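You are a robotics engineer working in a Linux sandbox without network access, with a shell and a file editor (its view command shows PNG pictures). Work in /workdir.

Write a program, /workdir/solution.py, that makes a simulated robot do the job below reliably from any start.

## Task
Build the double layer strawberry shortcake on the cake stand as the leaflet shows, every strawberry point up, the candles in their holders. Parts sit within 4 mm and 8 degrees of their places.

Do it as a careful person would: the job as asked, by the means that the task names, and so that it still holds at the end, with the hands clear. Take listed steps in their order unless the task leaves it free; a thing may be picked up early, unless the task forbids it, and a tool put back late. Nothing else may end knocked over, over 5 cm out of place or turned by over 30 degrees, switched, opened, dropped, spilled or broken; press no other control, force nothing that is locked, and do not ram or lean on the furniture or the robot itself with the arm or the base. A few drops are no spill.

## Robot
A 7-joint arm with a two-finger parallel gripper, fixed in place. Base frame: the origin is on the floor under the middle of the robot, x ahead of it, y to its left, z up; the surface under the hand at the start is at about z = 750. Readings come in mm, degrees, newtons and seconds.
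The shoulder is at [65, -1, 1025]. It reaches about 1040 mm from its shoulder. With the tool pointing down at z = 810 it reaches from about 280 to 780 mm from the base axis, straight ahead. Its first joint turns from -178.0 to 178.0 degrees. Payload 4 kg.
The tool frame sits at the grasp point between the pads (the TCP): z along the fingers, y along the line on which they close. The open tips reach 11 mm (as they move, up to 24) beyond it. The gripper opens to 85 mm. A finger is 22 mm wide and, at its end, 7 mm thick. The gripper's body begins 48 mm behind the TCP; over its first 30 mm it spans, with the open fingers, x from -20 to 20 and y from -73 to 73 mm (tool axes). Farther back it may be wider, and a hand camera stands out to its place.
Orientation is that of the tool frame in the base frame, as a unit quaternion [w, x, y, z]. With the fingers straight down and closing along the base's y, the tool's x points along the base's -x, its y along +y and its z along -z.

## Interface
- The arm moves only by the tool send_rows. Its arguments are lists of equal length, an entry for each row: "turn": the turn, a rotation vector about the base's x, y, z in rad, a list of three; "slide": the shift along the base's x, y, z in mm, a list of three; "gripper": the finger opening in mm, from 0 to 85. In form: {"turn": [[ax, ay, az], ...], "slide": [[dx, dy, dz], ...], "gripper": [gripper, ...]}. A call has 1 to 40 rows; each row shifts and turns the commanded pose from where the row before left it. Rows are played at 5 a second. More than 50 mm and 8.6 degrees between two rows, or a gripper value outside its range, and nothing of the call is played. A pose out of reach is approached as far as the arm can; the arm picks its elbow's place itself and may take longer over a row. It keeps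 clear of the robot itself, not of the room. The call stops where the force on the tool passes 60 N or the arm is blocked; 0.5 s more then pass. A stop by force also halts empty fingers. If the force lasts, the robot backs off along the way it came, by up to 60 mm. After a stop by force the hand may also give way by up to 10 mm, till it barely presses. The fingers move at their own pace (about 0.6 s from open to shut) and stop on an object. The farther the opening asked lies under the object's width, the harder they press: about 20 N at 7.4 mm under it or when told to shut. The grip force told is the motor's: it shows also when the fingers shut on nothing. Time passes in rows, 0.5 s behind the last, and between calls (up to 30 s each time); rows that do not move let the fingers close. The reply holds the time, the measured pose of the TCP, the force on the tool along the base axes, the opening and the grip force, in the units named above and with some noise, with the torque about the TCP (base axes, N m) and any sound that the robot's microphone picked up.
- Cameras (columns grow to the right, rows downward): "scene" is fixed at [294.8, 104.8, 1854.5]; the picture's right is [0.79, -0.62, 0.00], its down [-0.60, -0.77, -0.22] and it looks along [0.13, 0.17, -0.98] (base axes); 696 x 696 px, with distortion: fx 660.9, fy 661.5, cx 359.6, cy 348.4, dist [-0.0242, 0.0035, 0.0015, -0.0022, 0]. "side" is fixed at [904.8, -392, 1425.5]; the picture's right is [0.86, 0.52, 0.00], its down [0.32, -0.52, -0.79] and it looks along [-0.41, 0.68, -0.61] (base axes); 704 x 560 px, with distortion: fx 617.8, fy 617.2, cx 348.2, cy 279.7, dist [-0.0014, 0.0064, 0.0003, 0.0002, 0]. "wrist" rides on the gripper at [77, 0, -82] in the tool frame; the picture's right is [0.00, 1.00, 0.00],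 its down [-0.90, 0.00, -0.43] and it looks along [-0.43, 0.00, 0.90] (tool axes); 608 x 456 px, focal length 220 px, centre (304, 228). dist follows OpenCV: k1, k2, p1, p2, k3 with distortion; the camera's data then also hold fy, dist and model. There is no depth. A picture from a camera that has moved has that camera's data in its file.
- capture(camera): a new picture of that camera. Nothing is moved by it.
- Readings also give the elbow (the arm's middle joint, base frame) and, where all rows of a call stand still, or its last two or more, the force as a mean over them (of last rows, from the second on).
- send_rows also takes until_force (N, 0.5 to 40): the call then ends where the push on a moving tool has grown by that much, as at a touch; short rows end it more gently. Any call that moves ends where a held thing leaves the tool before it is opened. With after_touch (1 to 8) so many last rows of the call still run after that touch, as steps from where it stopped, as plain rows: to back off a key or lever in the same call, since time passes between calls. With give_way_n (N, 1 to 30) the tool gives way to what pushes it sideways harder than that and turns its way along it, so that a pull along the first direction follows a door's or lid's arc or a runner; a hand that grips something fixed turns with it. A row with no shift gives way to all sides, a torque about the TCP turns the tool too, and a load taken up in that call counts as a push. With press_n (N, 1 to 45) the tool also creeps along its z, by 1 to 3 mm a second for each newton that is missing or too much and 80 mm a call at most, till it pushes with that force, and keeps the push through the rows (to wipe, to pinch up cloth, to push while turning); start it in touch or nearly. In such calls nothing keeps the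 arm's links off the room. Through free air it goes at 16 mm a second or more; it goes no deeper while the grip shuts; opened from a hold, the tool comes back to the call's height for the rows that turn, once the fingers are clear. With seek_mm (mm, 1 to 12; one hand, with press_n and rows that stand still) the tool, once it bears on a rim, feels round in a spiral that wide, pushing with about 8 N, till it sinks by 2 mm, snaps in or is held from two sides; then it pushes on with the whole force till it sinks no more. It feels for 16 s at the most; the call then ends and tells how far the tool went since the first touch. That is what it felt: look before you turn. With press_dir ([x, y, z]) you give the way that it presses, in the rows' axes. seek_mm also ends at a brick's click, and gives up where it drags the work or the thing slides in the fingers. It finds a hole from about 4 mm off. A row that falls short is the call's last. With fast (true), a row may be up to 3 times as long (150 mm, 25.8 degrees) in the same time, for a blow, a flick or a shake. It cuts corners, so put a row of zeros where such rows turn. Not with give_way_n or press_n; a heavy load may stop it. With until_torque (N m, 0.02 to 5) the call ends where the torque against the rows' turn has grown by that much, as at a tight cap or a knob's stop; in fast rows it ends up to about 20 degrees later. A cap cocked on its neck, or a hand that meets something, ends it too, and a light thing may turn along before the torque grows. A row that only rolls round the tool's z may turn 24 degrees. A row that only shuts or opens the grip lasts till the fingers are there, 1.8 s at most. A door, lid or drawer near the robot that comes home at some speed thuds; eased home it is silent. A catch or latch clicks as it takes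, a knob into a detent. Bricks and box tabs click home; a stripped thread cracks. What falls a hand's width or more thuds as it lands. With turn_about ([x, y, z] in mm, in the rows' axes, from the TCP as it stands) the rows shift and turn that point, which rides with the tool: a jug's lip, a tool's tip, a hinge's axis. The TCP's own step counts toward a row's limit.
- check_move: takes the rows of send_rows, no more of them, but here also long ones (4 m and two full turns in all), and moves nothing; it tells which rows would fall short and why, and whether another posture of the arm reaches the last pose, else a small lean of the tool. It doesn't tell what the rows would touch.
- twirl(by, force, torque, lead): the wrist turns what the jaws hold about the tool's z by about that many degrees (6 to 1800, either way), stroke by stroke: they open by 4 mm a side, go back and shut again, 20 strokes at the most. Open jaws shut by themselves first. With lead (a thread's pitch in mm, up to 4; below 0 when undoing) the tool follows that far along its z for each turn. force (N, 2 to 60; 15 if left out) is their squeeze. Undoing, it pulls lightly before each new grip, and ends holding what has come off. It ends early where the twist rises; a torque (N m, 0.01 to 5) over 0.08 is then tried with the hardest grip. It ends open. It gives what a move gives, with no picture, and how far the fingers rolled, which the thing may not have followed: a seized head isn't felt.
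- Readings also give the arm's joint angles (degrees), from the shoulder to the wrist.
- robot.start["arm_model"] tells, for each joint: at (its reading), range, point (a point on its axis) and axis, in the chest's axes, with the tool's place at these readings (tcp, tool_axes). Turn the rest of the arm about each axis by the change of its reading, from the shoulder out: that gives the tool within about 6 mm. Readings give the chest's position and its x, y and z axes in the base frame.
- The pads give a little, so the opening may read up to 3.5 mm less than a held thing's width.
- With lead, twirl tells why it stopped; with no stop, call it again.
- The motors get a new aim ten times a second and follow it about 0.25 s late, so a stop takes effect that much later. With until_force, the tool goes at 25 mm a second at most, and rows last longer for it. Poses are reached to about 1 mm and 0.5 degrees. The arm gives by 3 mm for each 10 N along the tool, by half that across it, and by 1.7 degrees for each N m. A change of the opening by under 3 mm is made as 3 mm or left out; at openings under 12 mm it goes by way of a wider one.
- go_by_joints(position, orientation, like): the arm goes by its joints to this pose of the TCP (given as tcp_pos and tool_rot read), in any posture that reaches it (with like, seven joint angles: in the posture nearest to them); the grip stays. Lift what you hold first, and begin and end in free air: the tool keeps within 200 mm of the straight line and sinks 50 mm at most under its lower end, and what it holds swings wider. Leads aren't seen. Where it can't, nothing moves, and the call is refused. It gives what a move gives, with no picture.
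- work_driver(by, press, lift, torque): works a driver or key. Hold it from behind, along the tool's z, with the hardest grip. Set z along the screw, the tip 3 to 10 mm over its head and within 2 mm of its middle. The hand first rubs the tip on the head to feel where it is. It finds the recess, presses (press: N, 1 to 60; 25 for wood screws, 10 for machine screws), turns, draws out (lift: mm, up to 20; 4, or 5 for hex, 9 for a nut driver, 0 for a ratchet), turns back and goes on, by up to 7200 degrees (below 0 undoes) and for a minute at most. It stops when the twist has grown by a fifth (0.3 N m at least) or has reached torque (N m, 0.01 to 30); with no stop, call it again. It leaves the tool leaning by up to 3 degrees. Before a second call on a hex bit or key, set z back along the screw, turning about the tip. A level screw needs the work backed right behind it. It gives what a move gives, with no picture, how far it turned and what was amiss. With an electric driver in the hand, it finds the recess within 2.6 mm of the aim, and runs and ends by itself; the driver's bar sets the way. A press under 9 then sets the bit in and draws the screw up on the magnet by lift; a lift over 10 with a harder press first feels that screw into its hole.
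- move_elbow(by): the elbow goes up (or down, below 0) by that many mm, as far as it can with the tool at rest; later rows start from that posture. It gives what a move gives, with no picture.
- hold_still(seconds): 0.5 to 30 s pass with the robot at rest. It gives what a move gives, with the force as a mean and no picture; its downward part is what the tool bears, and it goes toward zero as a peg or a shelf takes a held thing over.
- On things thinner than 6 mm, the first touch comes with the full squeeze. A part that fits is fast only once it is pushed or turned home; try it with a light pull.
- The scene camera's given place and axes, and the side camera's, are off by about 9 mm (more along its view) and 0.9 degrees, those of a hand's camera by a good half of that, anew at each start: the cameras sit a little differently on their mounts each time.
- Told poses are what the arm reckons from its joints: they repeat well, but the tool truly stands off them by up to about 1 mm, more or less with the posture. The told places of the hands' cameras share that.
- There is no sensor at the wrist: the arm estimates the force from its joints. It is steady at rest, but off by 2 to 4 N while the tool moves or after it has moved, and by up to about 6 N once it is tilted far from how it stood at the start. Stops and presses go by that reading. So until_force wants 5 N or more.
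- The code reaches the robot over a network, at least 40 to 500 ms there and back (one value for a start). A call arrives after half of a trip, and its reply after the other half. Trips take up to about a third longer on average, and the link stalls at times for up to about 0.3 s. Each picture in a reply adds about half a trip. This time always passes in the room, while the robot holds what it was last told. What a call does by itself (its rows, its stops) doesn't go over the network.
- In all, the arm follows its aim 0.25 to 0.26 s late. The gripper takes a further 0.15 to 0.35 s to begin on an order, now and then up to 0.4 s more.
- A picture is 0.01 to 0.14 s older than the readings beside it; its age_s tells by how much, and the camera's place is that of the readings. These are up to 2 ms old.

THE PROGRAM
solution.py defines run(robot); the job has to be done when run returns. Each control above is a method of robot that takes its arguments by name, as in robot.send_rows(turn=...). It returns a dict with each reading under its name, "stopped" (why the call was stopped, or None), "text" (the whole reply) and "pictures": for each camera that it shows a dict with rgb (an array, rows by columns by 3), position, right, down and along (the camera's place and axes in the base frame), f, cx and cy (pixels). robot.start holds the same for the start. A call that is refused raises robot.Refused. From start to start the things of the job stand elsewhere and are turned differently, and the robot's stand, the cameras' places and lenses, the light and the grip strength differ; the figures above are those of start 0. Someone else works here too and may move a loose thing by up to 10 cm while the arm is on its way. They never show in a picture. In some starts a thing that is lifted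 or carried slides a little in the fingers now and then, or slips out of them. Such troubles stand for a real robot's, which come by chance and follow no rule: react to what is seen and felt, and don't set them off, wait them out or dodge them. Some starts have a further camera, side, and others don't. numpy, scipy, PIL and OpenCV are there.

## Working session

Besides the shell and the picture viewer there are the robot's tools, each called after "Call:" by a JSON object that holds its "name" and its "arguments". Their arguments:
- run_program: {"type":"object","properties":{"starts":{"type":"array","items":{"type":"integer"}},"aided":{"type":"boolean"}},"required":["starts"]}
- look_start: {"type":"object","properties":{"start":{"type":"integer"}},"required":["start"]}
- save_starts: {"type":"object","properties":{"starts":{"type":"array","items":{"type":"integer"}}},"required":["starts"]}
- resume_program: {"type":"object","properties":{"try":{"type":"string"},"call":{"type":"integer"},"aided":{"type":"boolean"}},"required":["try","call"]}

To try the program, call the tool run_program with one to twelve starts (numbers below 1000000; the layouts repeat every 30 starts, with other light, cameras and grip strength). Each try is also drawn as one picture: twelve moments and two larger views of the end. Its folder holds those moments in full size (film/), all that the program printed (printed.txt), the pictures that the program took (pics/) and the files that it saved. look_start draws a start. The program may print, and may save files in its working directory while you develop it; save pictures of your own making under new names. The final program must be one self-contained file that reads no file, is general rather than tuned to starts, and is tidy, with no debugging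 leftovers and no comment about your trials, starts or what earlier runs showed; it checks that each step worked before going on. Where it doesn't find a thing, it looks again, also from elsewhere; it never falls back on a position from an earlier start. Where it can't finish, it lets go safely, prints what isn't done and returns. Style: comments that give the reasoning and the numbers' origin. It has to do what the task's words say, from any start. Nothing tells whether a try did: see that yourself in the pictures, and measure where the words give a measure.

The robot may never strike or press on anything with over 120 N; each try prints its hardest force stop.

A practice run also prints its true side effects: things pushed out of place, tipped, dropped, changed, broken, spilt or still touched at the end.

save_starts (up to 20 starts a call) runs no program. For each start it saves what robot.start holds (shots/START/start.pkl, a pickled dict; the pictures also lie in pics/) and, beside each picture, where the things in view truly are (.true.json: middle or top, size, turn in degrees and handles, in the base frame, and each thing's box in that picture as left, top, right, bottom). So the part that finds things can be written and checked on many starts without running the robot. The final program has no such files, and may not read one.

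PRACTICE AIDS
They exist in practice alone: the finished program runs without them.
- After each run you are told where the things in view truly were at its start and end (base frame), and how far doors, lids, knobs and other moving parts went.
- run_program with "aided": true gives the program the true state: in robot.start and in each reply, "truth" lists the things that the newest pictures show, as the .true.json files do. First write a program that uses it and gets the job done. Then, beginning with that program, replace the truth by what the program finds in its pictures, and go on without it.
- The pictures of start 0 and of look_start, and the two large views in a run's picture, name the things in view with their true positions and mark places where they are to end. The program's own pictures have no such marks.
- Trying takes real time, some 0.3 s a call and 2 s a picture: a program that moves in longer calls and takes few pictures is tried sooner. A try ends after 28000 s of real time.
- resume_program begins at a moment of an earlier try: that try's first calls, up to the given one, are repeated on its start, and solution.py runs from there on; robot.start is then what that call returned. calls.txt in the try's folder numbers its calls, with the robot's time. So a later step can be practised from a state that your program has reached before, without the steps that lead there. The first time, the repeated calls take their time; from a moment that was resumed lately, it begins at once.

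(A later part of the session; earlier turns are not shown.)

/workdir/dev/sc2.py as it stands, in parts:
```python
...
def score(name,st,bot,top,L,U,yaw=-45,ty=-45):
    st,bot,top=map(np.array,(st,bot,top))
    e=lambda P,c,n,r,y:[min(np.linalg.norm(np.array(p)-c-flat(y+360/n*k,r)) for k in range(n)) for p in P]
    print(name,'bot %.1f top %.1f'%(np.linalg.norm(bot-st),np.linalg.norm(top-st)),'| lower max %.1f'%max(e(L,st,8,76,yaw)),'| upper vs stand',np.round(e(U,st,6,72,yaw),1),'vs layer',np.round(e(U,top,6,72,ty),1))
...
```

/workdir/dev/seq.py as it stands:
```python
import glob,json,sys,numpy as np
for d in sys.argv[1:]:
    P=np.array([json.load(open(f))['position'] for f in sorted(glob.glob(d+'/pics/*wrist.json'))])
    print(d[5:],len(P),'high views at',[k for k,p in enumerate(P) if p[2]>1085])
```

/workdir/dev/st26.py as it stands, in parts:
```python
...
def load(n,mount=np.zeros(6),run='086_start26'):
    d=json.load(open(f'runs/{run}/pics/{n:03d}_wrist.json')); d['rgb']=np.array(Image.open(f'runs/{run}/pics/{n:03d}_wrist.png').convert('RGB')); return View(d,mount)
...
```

Call:
{"name": "run_program", "arguments": {"starts": [312,313,314,315,316,317,318,319,320,321,322,323]}}

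```text
start 312: the program ran to its end; ended at 917 s after 458 calls; force stops 0; side effects: none; picture: runs/099_start312/film.png
truly, at the start (base frame, mm): cake stand middle [547.0, 365.0, 777.0], turned -45.0 degrees; bottom sponge layer middle [363.0, 584.0, 825.0], turned -35.0 degrees; top sponge layer middle [767.0, 181.0, 816.0], turned -35.0 degrees; hulled strawberry middle [298.0, 349.0, 777.0], turned -45.0 degrees; hulled strawberry middle [319.0, 421.0, 777.0], turned 2.0 degrees; hulled strawberry middle [244.0, 397.0, 777.0], turned 49.0 degrees; hulled strawberry middle [268.0, 471.0, 777.0], turned 96.0 degrees; hulled strawberry middle [197.0, 451.0, 777.0], turned 143.0 degrees; hulled strawberry middle [212.0, 518.0, 777.0], turned -170.0 degrees; hulled strawberry middle [148.0, 504.0, 777.0], turned -123.0 degrees; hulled strawberry middle [530.0, 114.0, 777.0], turned -76.0 degrees; hulled strawberry middle [600.0, 133.0, 777.0], turned -29.0 degrees; hulled strawberry middle [585.0, 67.0, 777.0], turned 18.0 degrees; hulled strawberry middle [650.0, 81.0, 777.0], turned 65.0 degrees; hulled strawberry middle [633.0, 14.0, 777.0], turned 112.0 degrees; hulled strawberry middle [705.0, 34.0, 777.0], turned 159.0 degrees
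truly, at the end (base frame, mm): cake stand middle [547.0, 365.0, 777.0], turned -45.0 degrees; bottom sponge layer middle [547.0, 365.0, 821.0], turned -45.0 degrees; top sponge layer middle [547.0, 365.0, 883.0], turned -45.0 degrees; hulled strawberry middle [548.0, 289.0, 840.0], turned -67.0 degrees; hulled strawberry middle [494.0, 311.0, 840.0], turned -19.0 degrees; hulled strawberry middle [471.0, 365.0, 840.0], turned 29.0 degrees; hulled strawberry middle [494.0, 419.0, 840.0], turned 76.0 degrees; hulled strawberry middle [547.0, 440.0, 840.0], turned 115.0 degrees; hulled strawberry middle [601.0, 419.0, 840.0], turned 156.0 degrees; hulled strawberry middle [623.0, 364.0, 840.0], turned -165.0 degrees; hulled strawberry middle [601.0, 311.0, 840.0], turned -61.0 degrees; hulled strawberry middle [496.0, 416.0, 911.0], turned 0.0 degrees; hulled strawberry middle [617.0, 383.0, 911.0], turned 42.0 degrees; hulled strawberry middle [529.0, 296.0, 911.0], turned 88.0 degrees; hulled strawberry middle [567.0, 435.0, 911.0], turned 149.0 degrees; hulled strawberry middle [478.0, 346.0, 911.0], turned -168.0 degrees
The cake is built.

start 313: the program ran to its end; ended at 900 s after 437 calls; force stops 0; side effects: none; picture: runs/099_start313/film.png
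truly, at the start (base frame, mm): cake stand middle [547.0, 365.0, 777.0], turned -45.0 degrees; bottom sponge layer middle [363.0, 584.0, 825.0], turned -35.0 degrees; top sponge layer middle [767.0, 181.0, 816.0], turned -35.0 degrees; hulled strawberry middle [298.0, 349.0, 777.0], turned -45.0 degrees; hulled strawberry middle [319.0, 421.0, 777.0], turned 2.0 degrees; hulled strawberry middle [244.0, 397.0, 777.0], turned 49.0 degrees; hulled strawberry middle [268.0, 471.0, 777.0], turned 96.0 degrees; hulled strawberry middle [196.0, 451.0, 777.0], turned 143.0 degrees; hulled strawberry middle [212.0, 518.0, 777.0], turned -170.0 degrees; hulled strawberry middle [148.0, 504.0, 777.0], turned -123.0 degrees; hulled strawberry middle [530.0, 114.0, 777.0], turned -76.0 degrees; hulled strawberry middle [600.0, 133.0, 777.0], turned -29.0 degrees; hulled strawberry middle [585.0, 67.0, 777.0], turned 18.0 degrees; hulled strawberry middle [650.0, 81.0, 777.0], turned 65.0 degrees; hulled strawberry middle [633.0, 14.0, 777.0], turned 112.0 degrees; hulled strawberry middle [705.0, 34.0, 777.0], turned 159.0 degrees
truly, at the end (base frame, mm): cake stand middle [547.0, 365.0, 777.0], turned -45.0 degrees; bottom sponge layer middle [548.0, 365.0, 821.0], turned -45.0 degrees; top sponge layer middle [547.0, 365.0, 883.0], turned -46.0 degrees; hulled strawberry middle [549.0, 289.0, 840.0], turned -67.0 degrees; hulled strawberry middle [494.0, 311.0, 840.0], turned -19.0 degrees; hulled strawberry middle [472.0, 365.0, 840.0], turned 28.0 degrees; hulled strawberry middle [493.0, 419.0, 840.0], turned 76.0 degrees; hulled strawberry middle [548.0, 441.0, 840.0], turned 115.0 degrees; hulled strawberry middle [601.0, 418.0, 840.0], turned 157.0 degrees;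 hulled strawberry middle [623.0, 364.0, 840.0], turned -167.0 degrees; hulled strawberry middle [601.0, 311.0, 840.0], turned -60.0 degrees; hulled strawberry middle [496.0, 415.0, 911.0], turned -1.0 degrees; hulled strawberry middle [617.0, 383.0, 911.0], turned 43.0 degrees; hulled strawberry middle [528.0, 295.0, 911.0], turned 89.0 degrees; hulled strawberry middle [566.0, 434.0, 911.0], turned 149.0 degrees; hulled strawberry middle [477.0, 346.0, 911.0], turned -171.0 degrees
The cake is built.

start 314: the program ran to its end; ended at 722 s after 406 calls; force stops 0; side effects: none; picture: runs/099_start314/film.png
truly, at the start (base frame, mm): cake stand middle [545.0, 370.0, 777.0], turned -45.0 degrees; bottom sponge layer middle [361.0, 588.0, 825.0], turned -35.0 degrees; top sponge layer middle [765.0, 187.0, 816.0], turned -35.0 degrees; hulled strawberry middle [296.0, 353.0, 777.0], turned -45.0 degrees; hulled strawberry middle [317.0, 425.0, 777.0], turned 2.0 degrees; hulled strawberry middle [242.0, 401.0, 777.0], turned 49.0 degrees; hulled strawberry middle [265.0, 475.0, 777.0], turned 96.0 degrees; hulled strawberry middle [194.0, 455.0, 777.0], turned 143.0 degrees; hulled strawberry middle [210.0, 522.0, 777.0], turned -170.0 degrees; hulled strawberry middle [145.0, 507.0, 777.0], turned -123.0 degrees; hulled strawberry middle [529.0, 119.0, 777.0], turned -76.0 degrees; hulled strawberry middle [599.0, 138.0, 777.0], turned -29.0 degrees; hulled strawberry middle [584.0, 72.0, 777.0], turned 18.0 degrees; hulled strawberry middle [649.0, 87.0, 777.0], turned 65.0 degrees; hulled strawberry middle [633.0, 19.0, 777.0], turned 112.0 degrees; hulled strawberry middle [704.0, 40.0, 777.0], turned 159.0 degrees
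truly, at the end (base frame, mm): cake stand middle [545.0, 370.0, 777.0], turned -45.0 degrees; bottom sponge layer middle [545.0, 370.0, 821.0], turned -45.0 degrees; top sponge layer middle [544.0, 369.0, 883.0], turned -45.0 degrees; hulled strawberry middle [546.0, 294.0, 840.0], turned -68.0 degrees; hulled strawberry middle [492.0, 316.0, 840.0], turned -18.0 degrees; hulled strawberry middle [469.0, 370.0, 840.0], turned 28.0 degrees; hulled strawberry middle [491.0, 424.0, 840.0], turned 75.0 degrees; hulled strawberry middle [545.0, 446.0, 840.0], turned 115.0 degrees; hulled strawberry middle [599.0, 424.0, 840.0], turned 157.0 degrees; hulled strawberry middle [620.0, 371.0, 840.0], turned -165.0 degrees; hulled strawberry middle [599.0, 317.0, 840.0], turned -60.0 degrees; hulled strawberry middle [493.0, 420.0, 911.0], turned 0.0 degrees; hulled strawberry middle [613.0, 388.0, 911.0], turned 44.0 degrees; hulled strawberry middle [527.0, 301.0, 911.0], turned 89.0 degrees; hulled strawberry middle [562.0, 439.0, 911.0], turned 151.0 degrees; hulled strawberry middle [476.0, 351.0, 911.0], turned -168.0 degrees
The cake is built.

start 315: the program ran to its end; ended at 771 s after 418 calls; force stops 0; side effects: none; picture: runs/099_start315/film.png
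truly, at the start (base frame, mm): cake stand middle [541.0, 374.0, 777.0], turned -46.0 degrees; bottom sponge layer middle [361.0, 596.0, 825.0], turned -36.0 degrees; top sponge layer middle [758.0, 186.0, 816.0], turned -36.0 degrees; hulled strawberry middle [291.0, 361.0, 777.0], turned -46.0 degrees; hulled strawberry middle [314.0, 433.0, 777.0], turned 1.0 degrees; hulled strawberry middle [238.0, 410.0, 777.0], turned 48.0 degrees; hulled strawberry middle [263.0, 484.0, 777.0], turned 95.0 degrees; hulled strawberry middle [192.0, 465.0, 777.0], turned 142.0 degrees; hulled strawberry middle [209.0, 532.0, 777.0], turned -171.0 degrees; hulled strawberry middle [144.0, 519.0, 777.0], turned -124.0 degrees; hulled strawberry middle [520.0, 123.0, 777.0], turned -77.0 degrees; hulled strawberry middle [590.0, 141.0, 777.0], turned -30.0 degrees; hulled strawberry middle [574.0, 75.0, 777.0], turned 17.0 degrees; hulled strawberry middle [639.0, 88.0, 777.0], turned 64.0 degrees; hulled strawberry middle [622.0, 21.0, 777.0], turned 111.0 degrees; hulled strawberry middle [693.0, 41.0, 777.0], turned 158.0 degrees
truly, at the end (base frame, mm): cake stand middle [541.0, 373.0, 777.0], turned -46.0 degrees; bottom sponge layer middle [540.0, 374.0, 821.0], turned -46.0 degrees; top sponge layer middle [541.0, 375.0, 883.0], turned -46.0 degrees; hulled strawberry middle [540.0, 298.0, 840.0], turned -68.0 degrees; hulled strawberry middle [486.0, 321.0, 840.0], turned -19.0 degrees; hulled strawberry middle [465.0, 374.0, 840.0], turned 27.0 degrees; hulled strawberry middle [488.0, 428.0, 840.0], turned 75.0 degrees; hulled strawberry middle [542.0, 451.0, 840.0], turned 115.0 degrees; hulled strawberry middle [594.0, 428.0, 840.0], turned 156.0 degrees;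 hulled strawberry middle [616.0, 374.0, 840.0], turned -166.0 degrees; hulled strawberry middle [593.0, 319.0, 840.0], turned -62.0 degrees; hulled strawberry middle [491.0, 426.0, 911.0], turned -1.0 degrees; hulled strawberry middle [612.0, 391.0, 911.0], turned 42.0 degrees; hulled strawberry middle [522.0, 306.0, 911.0], turned 87.0 degrees; hulled strawberry middle [561.0, 444.0, 911.0], turned 149.0 degrees; hulled strawberry middle [472.0, 357.0, 911.0], turned -167.0 degrees
The cake is built.

start 316: the program ran to its end; ended at 788 s after 401 calls; force stops 0; side effects: none; picture: runs/099_start316/film.png
truly, at the start (base frame, mm): cake stand middle [547.0, 365.0, 777.0], turned -45.0 degrees; bottom sponge layer middle [363.0, 584.0, 825.0], turned -35.0 degrees; top sponge layer middle [767.0, 181.0, 816.0], turned -35.0 degrees; hulled strawberry middle [298.0, 349.0, 777.0], turned -45.0 degrees; hulled strawberry middle [319.0, 421.0, 777.0], turned 2.0 degrees; hulled strawberry middle [244.0, 397.0, 777.0], turned 49.0 degrees; hulled strawberry middle [268.0, 471.0, 777.0], turned 96.0 degrees; hulled strawberry middle [197.0, 451.0, 777.0], turned 143.0 degrees; hulled strawberry middle [212.0, 518.0, 777.0], turned -170.0 degrees; hulled strawberry middle [148.0, 504.0, 777.0], turned -123.0 degrees; hulled strawberry middle [530.0, 114.0, 777.0], turned -76.0 degrees; hulled strawberry middle [600.0, 133.0, 777.0], turned -29.0 degrees; hulled strawberry middle [585.0, 67.0, 777.0], turned 18.0 degrees; hulled strawberry middle [650.0, 81.0, 777.0], turned 65.0 degrees; hulled strawberry middle [633.0, 14.0, 777.0], turned 112.0 degrees; hulled strawberry middle [705.0, 34.0, 777.0], turned 159.0 degrees
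truly, at the end (base frame, mm): cake stand middle [547.0, 365.0, 777.0], turned -45.0 degrees; bottom sponge layer middle [548.0, 365.0, 821.0], turned -45.0 degrees; top sponge layer middle [548.0, 364.0, 883.0], turned -45.0 degrees; hulled strawberry middle [548.0, 290.0, 840.0], turned -67.0 degrees; hulled strawberry middle [494.0, 311.0, 840.0], turned -18.0 degrees; hulled strawberry middle [472.0, 366.0, 840.0], turned 28.0 degrees; hulled strawberry middle [493.0, 418.0, 840.0], turned 76.0 degrees; hulled strawberry middle [548.0, 440.0, 840.0], turned 115.0 degrees; hulled strawberry middle [601.0, 418.0, 840.0], turned 157.0 degrees; hulled strawberry middle [623.0, 365.0, 840.0], turned -166.0 degrees; hulled strawberry middle [600.0, 311.0, 840.0], turned -60.0 degrees; hulled strawberry middle [496.0, 415.0, 911.0], turned 0.0 degrees; hulled strawberry middle [617.0, 383.0, 911.0], turned 43.0 degrees; hulled strawberry middle [530.0, 294.0, 911.0], turned 88.0 degrees; hulled strawberry middle [566.0, 435.0, 911.0], turned 149.0 degrees; hulled strawberry middle [478.0, 345.0, 911.0], turned -168.0 degrees
The cake is built.

start 317: the program ran to its end; ended at 762 s after 441 calls; force stops 0; side effects: none; picture: runs/099_start317/film.png
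truly, at the start (base frame, mm): cake stand middle [547.0, 365.0, 777.0], turned -45.0 degrees; bottom sponge layer middle [363.0, 584.0, 825.0], turned -35.0 degrees; top sponge layer middle [767.0, 181.0, 816.0], turned -35.0 degrees; hulled strawberry middle [298.0, 349.0, 777.0], turned -45.0 degrees; hulled strawberry middle [319.0, 421.0, 777.0], turned 2.0 degrees; hulled strawberry middle [244.0, 397.0, 777.0], turned 49.0 degrees; hulled strawberry middle [268.0, 471.0, 777.0], turned 96.0 degrees; hulled strawberry middle [196.0, 451.0, 777.0], turned 143.0 degrees; hulled strawberry middle [212.0, 518.0, 777.0], turned -170.0 degrees; hulled strawberry middle [148.0, 504.0, 777.0], turned -123.0 degrees; hulled strawberry middle [530.0, 114.0, 777.0], turned -76.0 degrees; hulled strawberry middle [600.0, 133.0, 777.0], turned -29.0 degrees; hulled strawberry middle [585.0, 67.0, 777.0], turned 18.0 degrees; hulled strawberry middle [650.0, 81.0, 777.0], turned 65.0 degrees; hulled strawberry middle [633.0, 14.0, 777.0], turned 112.0 degrees; hulled strawberry middle [705.0, 34.0, 777.0], turned 159.0 degrees
truly, at the end (base frame, mm): cake stand middle [547.0, 365.0, 777.0], turned -45.0 degrees; bottom sponge layer middle [547.0, 365.0, 821.0], turned -45.0 degrees; top sponge layer middle [547.0, 365.0, 883.0], turned -45.0 degrees; hulled strawberry middle [547.0, 289.0, 840.0], turned -67.0 degrees; hulled strawberry middle [493.0, 311.0, 840.0], turned -19.0 degrees; hulled strawberry middle [472.0, 366.0, 840.0], turned 28.0 degrees; hulled strawberry middle [494.0, 420.0, 840.0], turned 76.0 degrees; hulled strawberry middle [548.0, 441.0, 840.0], turned 115.0 degrees; hulled strawberry middle [601.0, 419.0, 840.0], turned 160.0 degrees;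 hulled strawberry middle [624.0, 366.0, 840.0], turned -167.0 degrees; hulled strawberry middle [600.0, 312.0, 840.0], turned -60.0 degrees; hulled strawberry middle [496.0, 416.0, 911.0], turned -1.0 degrees; hulled strawberry middle [617.0, 384.0, 911.0], turned 42.0 degrees; hulled strawberry middle [529.0, 296.0, 911.0], turned 90.0 degrees; hulled strawberry middle [566.0, 435.0, 911.0], turned 150.0 degrees; hulled strawberry middle [478.0, 346.0, 911.0], turned -168.0 degrees
The cake is built.

start 318: the program ran to its end; ended at 834 s after 469 calls; force stops 0; side effects: none; picture: runs/099_start318/film.png
truly, at the start (base frame, mm): cake stand middle [547.0, 365.0, 777.0], turned -45.0 degrees; bottom sponge layer middle [363.0, 584.0, 825.0], turned -35.0 degrees; top sponge layer middle [767.0, 181.0, 816.0], turned -35.0 degrees; hulled strawberry middle [298.0, 349.0, 777.0], turned -45.0 degrees; hulled strawberry middle [319.0, 421.0, 777.0], turned 2.0 degrees; hulled strawberry middle [244.0, 397.0, 777.0], turned 49.0 degrees; hulled strawberry middle [268.0, 471.0, 777.0], turned 96.0 degrees; hulled strawberry middle [197.0, 451.0, 777.0], turned 143.0 degrees; hulled strawberry middle [212.0, 518.0, 777.0], turned -170.0 degrees; hulled strawberry middle [148.0, 504.0, 777.0], turned -123.0 degrees; hulled strawberry middle [530.0, 114.0, 777.0], turned -76.0 degrees; hulled strawberry middle [600.0, 133.0, 777.0], turned -29.0 degrees; hulled strawberry middle [585.0, 67.0, 777.0], turned 18.0 degrees; hulled strawberry middle [650.0, 81.0, 777.0], turned 65.0 degrees; hulled strawberry middle [633.0, 14.0, 777.0], turned 112.0 degrees; hulled strawberry middle [705.0, 34.0, 777.0], turned 159.0 degrees
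truly, at the end (base frame, mm): cake stand middle [547.0, 365.0, 777.0], turned -45.0 degrees; bottom sponge layer middle [547.0, 365.0, 821.0], turned -45.0 degrees; top sponge layer middle [548.0, 365.0, 883.0], turned -45.0 degrees; hulled strawberry middle [547.0, 289.0, 840.0], turned -67.0 degrees; hulled strawberry middle [495.0, 311.0, 840.0], turned -19.0 degrees; hulled strawberry middle [472.0, 365.0, 840.0], turned 29.0 degrees; hulled strawberry middle [494.0, 418.0, 840.0], turned 76.0 degrees; hulled strawberry middle [548.0, 441.0, 840.0], turned 115.0 degrees; hulled strawberry middle [602.0, 418.0, 840.0], turned 156.0 degrees; hulled strawberry middle [623.0, 365.0, 840.0], turned -166.0 degrees; hulled strawberry middle [601.0, 311.0, 840.0], turned -61.0 degrees; hulled strawberry middle [497.0, 416.0, 911.0], turned 0.0 degrees; hulled strawberry middle [618.0, 384.0, 911.0], turned 40.0 degrees; hulled strawberry middle [530.0, 296.0, 911.0], turned 88.0 degrees; hulled strawberry middle [566.0, 435.0, 911.0], turned 148.0 degrees; hulled strawberry middle [479.0, 346.0, 911.0], turned -168.0 degrees
The cake is built.

start 319: the program ran to its end; ended at 811 s after 422 calls; force stops 0; side effects: none; picture: runs/099_start319/film.png
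truly, at the start (base frame, mm): cake stand middle [547.0, 365.0, 777.0], turned -45.0 degrees; bottom sponge layer middle [363.0, 584.0, 825.0], turned -35.0 degrees; top sponge layer middle [767.0, 181.0, 816.0], turned -35.0 degrees; hulled strawberry middle [298.0, 349.0, 777.0], turned -45.0 degrees; hulled strawberry middle [319.0, 421.0, 777.0], turned 2.0 degrees; hulled strawberry middle [244.0, 397.0, 777.0], turned 49.0 degrees; hulled strawberry middle [268.0, 471.0, 777.0], turned 96.0 degrees; hulled strawberry middle [197.0, 451.0, 777.0], turned 143.0 degrees; hulled strawberry middle [212.0, 518.0, 777.0], turned -170.0 degrees; hulled strawberry middle [148.0, 504.0, 777.0], turned -123.0 degrees; hulled strawberry middle [530.0, 114.0, 777.0], turned -76.0 degrees; hulled strawberry middle [600.0, 133.0, 777.0], turned -29.0 degrees; hulled strawberry middle [585.0, 67.0, 777.0], turned 18.0 degrees; hulled strawberry middle [650.0, 81.0, 777.0], turned 65.0 degrees; hulled strawberry middle [633.0, 14.0, 777.0], turned 112.0 degrees; hulled strawberry middle [705.0, 34.0, 777.0], turned 159.0 degrees
truly, at the end (base frame, mm): cake stand middle [547.0, 365.0, 777.0], turned -45.0 degrees; bottom sponge layer middle [547.0, 365.0, 821.0], turned -45.0 degrees; top sponge layer middle [548.0, 365.0, 883.0], turned -45.0 degrees; hulled strawberry middle [547.0, 290.0, 840.0], turned -67.0 degrees; hulled strawberry middle [493.0, 312.0, 840.0], turned -7.0 degrees; hulled strawberry middle [471.0, 365.0, 840.0], turned 28.0 degrees; hulled strawberry middle [493.0, 420.0, 840.0], turned 76.0 degrees; hulled strawberry middle [548.0, 441.0, 840.0], turned 115.0 degrees; hulled strawberry middle [601.0, 419.0, 840.0], turned 156.0 degrees; hulled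 strawberry middle [622.0, 365.0, 840.0], turned -165.0 degrees; hulled strawberry middle [600.0, 311.0, 840.0], turned -60.0 degrees; hulled strawberry middle [497.0, 416.0, 911.0], turned -1.0 degrees; hulled strawberry middle [617.0, 383.0, 911.0], turned 44.0 degrees; hulled strawberry middle [530.0, 296.0, 911.0], turned 84.0 degrees; hulled strawberry middle [567.0, 434.0, 911.0], turned 150.0 degrees; hulled strawberry middle [479.0, 347.0, 911.0], turned -168.0 degrees
The cake is built.

start 320: the program ran to its end; ended at 774 s after 429 calls; force stops 0; side effects: none; picture: runs/099_start320/film.png
truly, at the start (base frame, mm): cake stand middle [565.0, 344.0, 777.0], turned -45.0 degrees; bottom sponge layer middle [382.0, 564.0, 825.0], turned -35.0 degrees; top sponge layer middle [784.0, 159.0, 816.0], turned -35.0 degrees; hulled strawberry middle [316.0, 329.0, 777.0], turned -45.0 degrees; hulled strawberry middle [337.0, 401.0, 777.0], turned 2.0 degrees; hulled strawberry middle [262.0, 377.0, 777.0], turned 49.0 degrees; hulled strawberry middle [286.0, 451.0, 777.0], turned 96.0 degrees; hulled strawberry middle [215.0, 431.0, 777.0], turned 143.0 degrees; hulled strawberry middle [231.0, 498.0, 777.0], turned -170.0 degrees; hulled strawberry middle [166.0, 485.0, 777.0], turned -123.0 degrees; hulled strawberry middle [547.0, 93.0, 777.0], turned -76.0 degrees; hulled strawberry middle [617.0, 112.0, 777.0], turned -29.0 degrees; hulled strawberry middle [602.0, 46.0, 777.0], turned 18.0 degrees; hulled strawberry middle [667.0, 60.0, 777.0], turned 65.0 degrees; hulled strawberry middle [650.0, -7.0, 777.0], turned 112.0 degrees; hulled strawberry middle [722.0, 13.0, 777.0], turned 159.0 degrees
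truly, at the end (base frame, mm): cake stand middle [565.0, 344.0, 777.0], turned -45.0 degrees; bottom sponge layer middle [565.0, 344.0, 821.0], turned -45.0 degrees; top sponge layer middle [565.0, 344.0, 883.0], turned -46.0 degrees; hulled strawberry middle [566.0, 269.0, 840.0], turned -66.0 degrees; hulled strawberry middle [512.0, 292.0, 840.0], turned -19.0 degrees; hulled strawberry middle [489.0, 345.0, 840.0], turned 21.0 degrees; hulled strawberry middle [512.0, 398.0, 840.0], turned 76.0 degrees; hulled strawberry middle [566.0, 420.0, 840.0], turned 116.0 degrees; hulled strawberry middle [620.0, 397.0, 840.0], turned 157.0 degrees; hulled strawberry middle [641.0, 344.0, 840.0], turned -166.0 degrees; hulled strawberry middle [620.0, 291.0, 840.0], turned -61.0 degrees; hulled strawberry middle [515.0, 395.0, 911.0], turned -2.0 degrees; hulled strawberry middle [635.0, 361.0, 911.0], turned 42.0 degrees; hulled strawberry middle [547.0, 275.0, 911.0], turned 86.0 degrees; hulled strawberry middle [585.0, 413.0, 911.0], turned 149.0 degrees; hulled strawberry middle [496.0, 325.0, 911.0], turned -168.0 degrees
The cake is built.

start 321: the program ran to its end; ended at 814 s after 411 calls; force stops 0; side effects: none; picture: runs/099_start321/film.png
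truly, at the start (base frame, mm): cake stand middle [553.0, 365.0, 777.0], turned -45.0 degrees; bottom sponge layer middle [370.0, 585.0, 825.0], turned -35.0 degrees; top sponge layer middle [772.0, 181.0, 816.0], turned -35.0 degrees; hulled strawberry middle [304.0, 350.0, 777.0], turned -45.0 degrees; hulled strawberry middle [325.0, 422.0, 777.0], turned 2.0 degrees; hulled strawberry middle [250.0, 398.0, 777.0], turned 49.0 degrees; hulled strawberry middle [274.0, 472.0, 777.0], turned 96.0 degrees; hulled strawberry middle [203.0, 453.0, 777.0], turned 143.0 degrees; hulled strawberry middle [219.0, 519.0, 777.0], turned -170.0 degrees; hulled strawberry middle [154.0, 506.0, 777.0], turned -123.0 degrees; hulled strawberry middle [535.0, 115.0, 777.0], turned -76.0 degrees; hulled strawberry middle [605.0, 133.0, 777.0], turned -29.0 degrees; hulled strawberry middle [590.0, 67.0, 777.0], turned 18.0 degrees; hulled strawberry middle [655.0, 81.0, 777.0], turned 65.0 degrees; hulled strawberry middle [638.0, 14.0, 777.0], turned 112.0 degrees; hulled strawberry middle [710.0, 34.0, 777.0], turned 159.0 degrees
truly, at the end (base frame, mm): cake stand middle [554.0, 365.0, 777.0], turned -45.0 degrees; bottom sponge layer middle [554.0, 365.0, 821.0], turned -45.0 degrees; top sponge layer middle [554.0, 365.0, 883.0], turned -45.0 degrees; hulled strawberry middle [554.0, 290.0, 840.0], turned -67.0 degrees; hulled strawberry middle [500.0, 312.0, 840.0], turned -19.0 degrees; hulled strawberry middle [478.0, 365.0, 840.0], turned 28.0 degrees; hulled strawberry middle [500.0, 419.0, 840.0], turned 76.0 degrees; hulled strawberry middle [554.0, 441.0, 840.0], turned 115.0 degrees; hulled strawberry middle [607.0, 418.0, 840.0], turned 158.0 degrees;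 hulled strawberry middle [629.0, 365.0, 840.0], turned -166.0 degrees; hulled strawberry middle [607.0, 312.0, 840.0], turned -61.0 degrees; hulled strawberry middle [503.0, 415.0, 911.0], turned -1.0 degrees; hulled strawberry middle [624.0, 383.0, 911.0], turned 43.0 degrees; hulled strawberry middle [536.0, 296.0, 911.0], turned 87.0 degrees; hulled strawberry middle [574.0, 434.0, 911.0], turned 149.0 degrees; hulled strawberry middle [485.0, 346.0, 911.0], turned -169.0 degrees
The cake is built.

start 322: the program ran to its end; ended at 706 s after 400 calls; force stops 0; side effects: none; picture: runs/099_start322/film.png
truly, at the start (base frame, mm): cake stand middle [547.0, 365.0, 777.0], turned -45.0 degrees; bottom sponge layer middle [363.0, 584.0, 825.0], turned -35.0 degrees; top sponge layer middle [767.0, 181.0, 816.0], turned -35.0 degrees; hulled strawberry middle [298.0, 349.0, 777.0], turned -45.0 degrees; hulled strawberry middle [319.0, 421.0, 777.0], turned 2.0 degrees; hulled strawberry middle [244.0, 397.0, 777.0], turned 49.0 degrees; hulled strawberry middle [268.0, 471.0, 777.0], turned 96.0 degrees; hulled strawberry middle [196.0, 451.0, 777.0], turned 143.0 degrees; hulled strawberry middle [212.0, 518.0, 777.0], turned -170.0 degrees; hulled strawberry middle [148.0, 504.0, 777.0], turned -123.0 degrees; hulled strawberry middle [530.0, 114.0, 777.0], turned -76.0 degrees; hulled strawberry middle [600.0, 133.0, 777.0], turned -29.0 degrees; hulled strawberry middle [585.0, 67.0, 777.0], turned 18.0 degrees; hulled strawberry middle [650.0, 81.0, 777.0], turned 65.0 degrees; hulled strawberry middle [633.0, 14.0, 777.0], turned 112.0 degrees; hulled strawberry middle [705.0, 34.0, 777.0], turned 159.0 degrees
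truly, at the end (base frame, mm): cake stand middle [547.0, 365.0, 777.0], turned -45.0 degrees; bottom sponge layer middle [547.0, 365.0, 821.0], turned -45.0 degrees; top sponge layer middle [547.0, 365.0, 883.0], turned -45.0 degrees; hulled strawberry middle [547.0, 288.0, 840.0], turned -67.0 degrees; hulled strawberry middle [494.0, 312.0, 840.0], turned -19.0 degrees; hulled strawberry middle [471.0, 366.0, 840.0], turned 28.0 degrees; hulled strawberry middle [493.0, 419.0, 840.0], turned 76.0 degrees; hulled strawberry middle [546.0, 440.0, 840.0], turned 115.0 degrees; hulled strawberry middle [601.0, 418.0, 840.0], turned 156.0 degrees; hulled strawberry middle [623.0, 364.0, 840.0], turned -166.0 degrees; hulled strawberry middle [601.0, 312.0, 840.0], turned -60.0 degrees; hulled strawberry middle [496.0, 415.0, 911.0], turned -1.0 degrees; hulled strawberry middle [617.0, 384.0, 911.0], turned 43.0 degrees; hulled strawberry middle [529.0, 295.0, 911.0], turned 87.0 degrees; hulled strawberry middle [566.0, 435.0, 911.0], turned 150.0 degrees; hulled strawberry middle [478.0, 346.0, 911.0], turned -168.0 degrees
The cake is built.

start 323: the program ran to its end; ended at 828 s after 432 calls; force stops 0; side effects: none; picture: runs/099_start323/film.png
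truly, at the start (base frame, mm): cake stand middle [547.0, 365.0, 777.0], turned -45.0 degrees; bottom sponge layer middle [363.0, 584.0, 825.0], turned -35.0 degrees; top sponge layer middle [767.0, 181.0, 816.0], turned -35.0 degrees; hulled strawberry middle [298.0, 349.0, 777.0], turned -45.0 degrees; hulled strawberry middle [319.0, 421.0, 777.0], turned 2.0 degrees; hulled strawberry middle [244.0, 397.0, 777.0], turned 49.0 degrees; hulled strawberry middle [268.0, 471.0, 777.0], turned 96.0 degrees; hulled strawberry middle [197.0, 451.0, 777.0], turned 143.0 degrees; hulled strawberry middle [212.0, 518.0, 777.0], turned -170.0 degrees; hulled strawberry middle [148.0, 504.0, 777.0], turned -123.0 degrees; hulled strawberry middle [530.0, 114.0, 777.0], turned -76.0 degrees; hulled strawberry middle [600.0, 133.0, 777.0], turned -29.0 degrees; hulled strawberry middle [585.0, 67.0, 777.0], turned 18.0 degrees; hulled strawberry middle [650.0, 81.0, 777.0], turned 65.0 degrees; hulled strawberry middle [633.0, 14.0, 777.0], turned 112.0 degrees; hulled strawberry middle [705.0, 34.0, 777.0], turned 159.0 degrees
truly, at the end (base frame, mm): cake stand middle [547.0, 365.0, 777.0], turned -45.0 degrees; bottom sponge layer middle [547.0, 365.0, 821.0], turned -45.0 degrees; top sponge layer middle [546.0, 365.0, 883.0], turned -45.0 degrees; hulled strawberry middle [548.0, 289.0, 840.0], turned -68.0 degrees; hulled strawberry middle [494.0, 312.0, 840.0], turned -19.0 degrees; hulled strawberry middle [472.0, 366.0, 840.0], turned 28.0 degrees; hulled strawberry middle [494.0, 419.0, 840.0], turned 76.0 degrees; hulled strawberry middle [548.0, 441.0, 840.0], turned 115.0 degrees; hulled strawberry middle [602.0, 418.0, 840.0], turned 157.0 degrees;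 hulled strawberry middle [623.0, 364.0, 840.0], turned -165.0 degrees; hulled strawberry middle [601.0, 311.0, 840.0], turned -60.0 degrees; hulled strawberry middle [496.0, 416.0, 911.0], turned 1.0 degrees; hulled strawberry middle [616.0, 383.0, 911.0], turned 43.0 degrees; hulled strawberry middle [528.0, 295.0, 911.0], turned 89.0 degrees; hulled strawberry middle [565.0, 434.0, 911.0], turned 150.0 degrees; hulled strawberry middle [477.0, 346.0, 911.0], turned -168.0 degrees
The cake is built.
```

```bash
cd /workdir && cat > dev/sc4.py <<'EOF'
from sc2 import *
P=lambda s:[tuple(map(float,x.split(','))) for x in s.split()]
S=(547,365)
score(312,S,(547,365),(547,365),P('548,289 494,311 471,365 494,419 547,440 601,419 623,364 601,311'),P('496,416 617,383 529,296 567,435 478,346'))
score(313,S,(548,365),(547,365),P('549,289 494,311 472,365 493,419 548,441 601,418 623,364 601,311'),P('496,415 617,383 528,295 566,434 477,346'),-45,-46)
score(314,(545,370),(545,370),(544,369),P('546,294 492,316 469,370 491,424 545,446 599,424 620,371 599,317'),P('493,420 613,388 527,301 562,439 476,351'))
score(315,(541,373),(540,374),(541,375),P('540,298 486,321 465,374 488,428 542,451 594,428 616,374 593,319'),P('491,426 612,391 522,306 561,444 472,357'),-46,-46)
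score(316,S,(548,365),(548,364),P('548,290 494,311 472,366 493,418 548,440 601,418 623,365 600,311'),P('496,415 617,383 530,294 566,435 478,345'))
score(317,S,(547,365),(547,365),P('547,289 493,311 472,366 494,420 548,441 601,419 624,366 600,312'),P('496,416 617,384 529,296 566,435 478,346'))
score(318,S,(547,365),(548,365),P('547,289 495,311 472,365 494,418 548,441 602,418 623,365 601,311'),P('497,416 618,384 530,296 566,435 479,346'))
score(319,S,(547,365),(548,365),P('547,290 493,312 471,365 493,420 548,441 601,419 622,365 600,311'),P('497,416 617,383 530,296 567,434 479,347'))
score(320,(565,344),(565,344),(565,344),P('566,269 512,292 489,345 512,398 566,420 620,397 641,344 620,291'),P('515,395 635,361 547,275 585,413 496,325'),-45,-46)
score(321,(554,365),(554,365),(554,365),P('554,290 500,312 478,365 500,419 554,441 607,418 629,365 607,312'),P('503,415 624,383 536,296 574,434 485,346'))
score(322,S,(547,365),(547,365),P('547,288 494,312 471,366 493,419 546,440 601,418 623,364 601,312'),P('496,415 617,384 529,295 566,435 478,346'))
score(323,S,(547,365),(546,365),P('548,289 494,312 472,366 494,419 548,441 602,418 623,364 601,311'),P('496,416 616,383 528,295 565,434 477,346'))
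EOF
cd dev && python sc4.py; cd ..; python dev/seq.py runs/099_*
python - <<'EOF'
import glob,cv2,numpy as np
ims=[]
for d in sorted(glob.glob('/workdir/runs/099_*')):
    f=sorted(glob.glob(d+'/pics/*.png'))[-1]; im=cv2.imread(f)[20:380,124:484]
    cv2.putText(im,d[-3:],(5,25),0,.9,(255,0,0),2); ims.append(im)
cv2.imwrite('/tmp/last12b.png',np.vstack([np.hstack(ims[k:k+4]) for k in (0,4,8)]))
EOF
```

```text
312 bot 0.0 top 0.0 | lower max 1.0 | upper vs stand [0.1 0.8 0.8 1.4 0.7] vs layer [0.1 0.8 0.8 1.4 0.7]
313 bot 1.0 top 0.0 | lower max 2.0 | upper vs stand [0.9 0.8 0.6 0.7 0.6] vs layer [2.  0.6 1.2 0.9 1.6]
314 bot 0.0 top 1.4 | lower max 1.4 | upper vs stand [1.4 1.7 0.8 1.7 0.7] vs layer [0.1 0.7 2.3 0.8 1.7]
315 bot 1.4 top 2.0 | lower max 2.8 | upper vs stand [1.2 1.3 2.4 1.8 1.7] vs layer [0.8 1.8 0.9 0.3 1. ]
316 bot 1.0 top 1.4 | lower max 1.4 | upper vs stand [0.9 0.8 2.2 0.6 1.5] vs layer [1.1 0.7 0.8 1.6 0.6]
317 bot 0.0 top 0.0 | lower max 1.5 | upper vs stand [0.1 0.6 0.8 0.6 0.7] vs layer [0.1 0.6 0.8 0.6 0.7]
318 bot 0.0 top 1.0 | lower max 1.8 | upper vs stand [0.9 1.5 1.7 0.6 1.6] vs layer [0.1 0.6 0.8 0.8 0.7]
319 bot 0.0 top 1.0 | lower max 1.3 | upper vs stand [0.9 0.8 1.7 1.5 1.7] vs layer [0.1 0.8 0.8 0.7 0.8]
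320 bot 0.0 top 0.0 | lower max 1.9 | upper vs stand [0.9 1.7 0.8 1.5 0.7] vs layer [0.8 0.4 1.9 0.3 1.8]
321 bot 0.0 top 0.0 | lower max 1.0 | upper vs stand [0.9 0.8 0.8 1.5 0.7] vs layer [0.9 0.8 0.8 1.5 0.7]
322 bot 0.0 top 0.0 | lower max 1.4 | upper vs stand [0.9 0.6 0.8 0.6 0.7] vs layer [0.9 0.6 0.8 0.6 0.7]
323 bot 0.0 top 1.0 | lower max 1.5 | upper vs stand [0.1 0.8 0.6 0.8 0.6] vs layer [0.9 0.8 0.8 0.7 0.7]
099_start312 83 high views at [0, 1, 2, 50, 51, 71, 74, 77, 80, 81, 82]
099_start313 78 high views at [0, 1, 2, 44, 45, 46, 47, 66, 69, 72, 75, 76, 77]
099_start314 78 high views at [0, 1, 2, 45, 46, 66, 69, 72, 75, 76, 77]
099_start315 75 high views at [0, 1, 2, 43, 44, 63, 66, 69, 72, 73, 74]
099_start316 75 high views at [0, 1, 2, 44, 63, 66, 69, 72, 73, 74]
099_start317 81 high views at [0, 1, 2, 22, 49, 50, 69, 72, 75, 78, 79, 80]
099_start318 85 high views at [0, 1, 2, 46, 47, 48, 73, 76, 79, 82, 83, 84]
099_start319 84 high views at [0, 1, 2, 52, 53, 72, 75, 78, 81, 82, 83]
099_start320 84 high views at [0, 1, 2, 51, 52, 53, 72, 75, 78, 81, 82, 83]
099_start321 75 high views at [0, 1, 2, 43, 44, 63, 66, 69, 72, 73, 74]
099_start322 78 high views at [0, 1, 2, 43, 44, 66, 69, 72, 75, 76, 77]
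099_start323 77 high views at [0, 1, 2, 43, 44, 45, 46, 65, 68, 71, 74, 75, 76]
```

View /tmp/last12b.png

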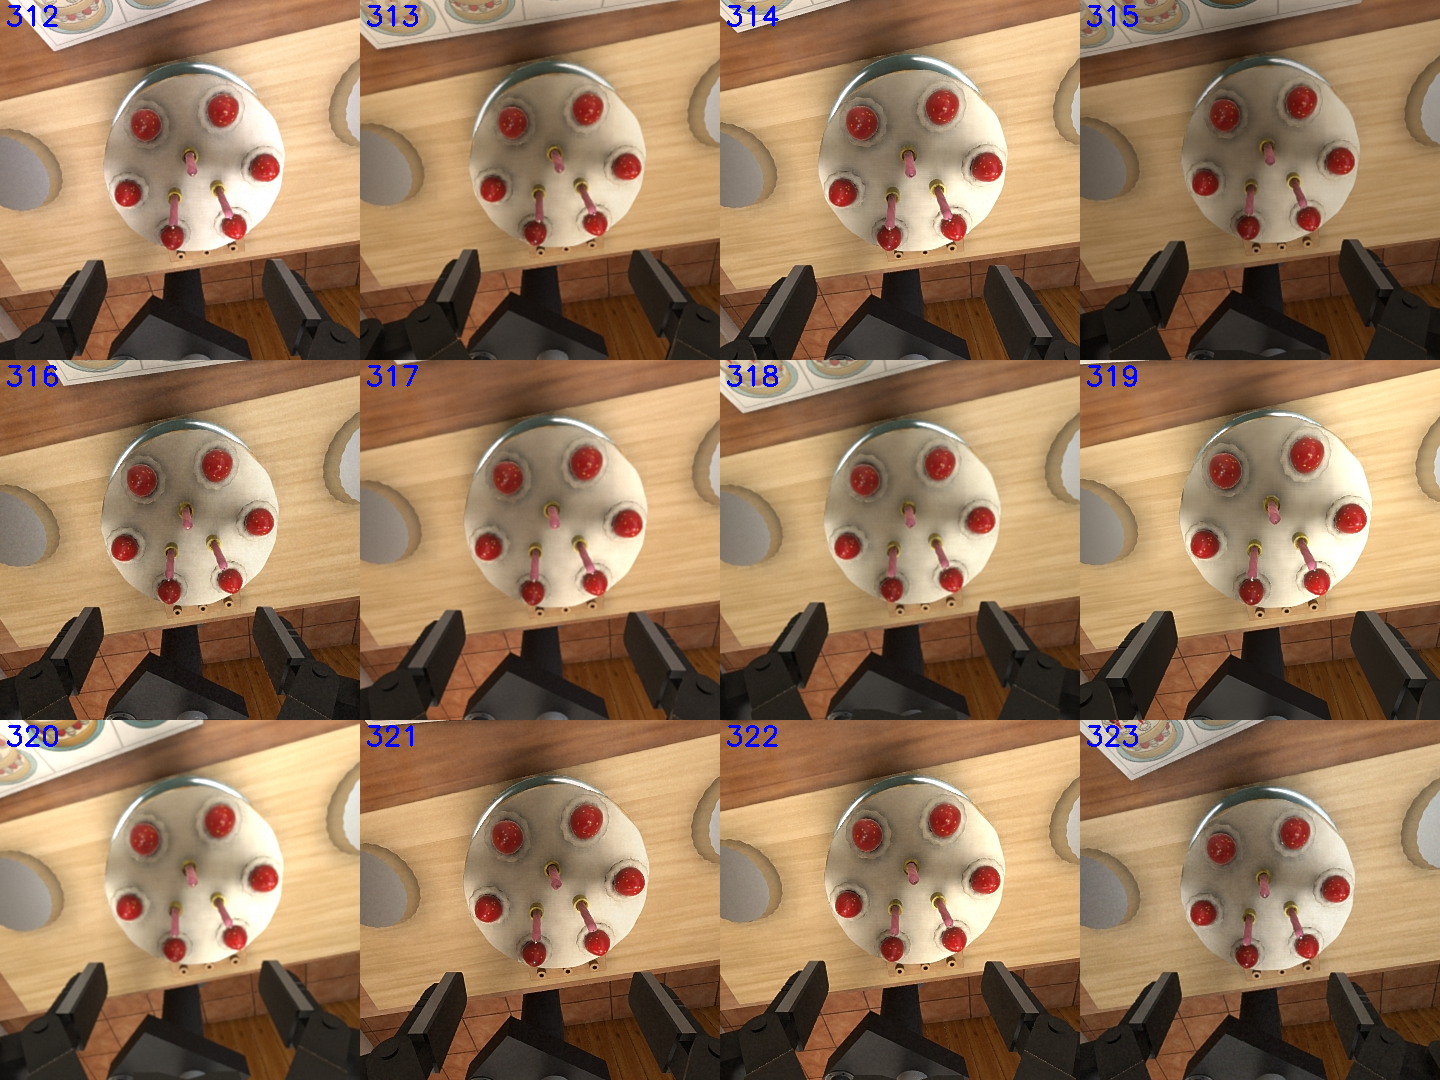

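```bash
cd /workdir && python - <<'EOF'
import glob,cv2,numpy as np,json
fs=sorted(glob.glob('/workdir/runs/099_start317/pics/*wrist.png'))
ims=[]
for k in range(18,27):
    im=cv2.resize(cv2.imread(fs[k]),(486,365)); p=json.load(open(fs[k][:-3]+'json'))['position']
    cv2.putText(im,f'{k} {fs[k][-13:-10]} {np.round(p)}',(5,22),0,.6,(255,0,0),2); ims.append(im)
cv2.imwrite('/tmp/s317.png',np.vstack([np.hstack(ims[k:k+3]) for k in (0,3,6)]))
EOF
```

```text
(no output)
```

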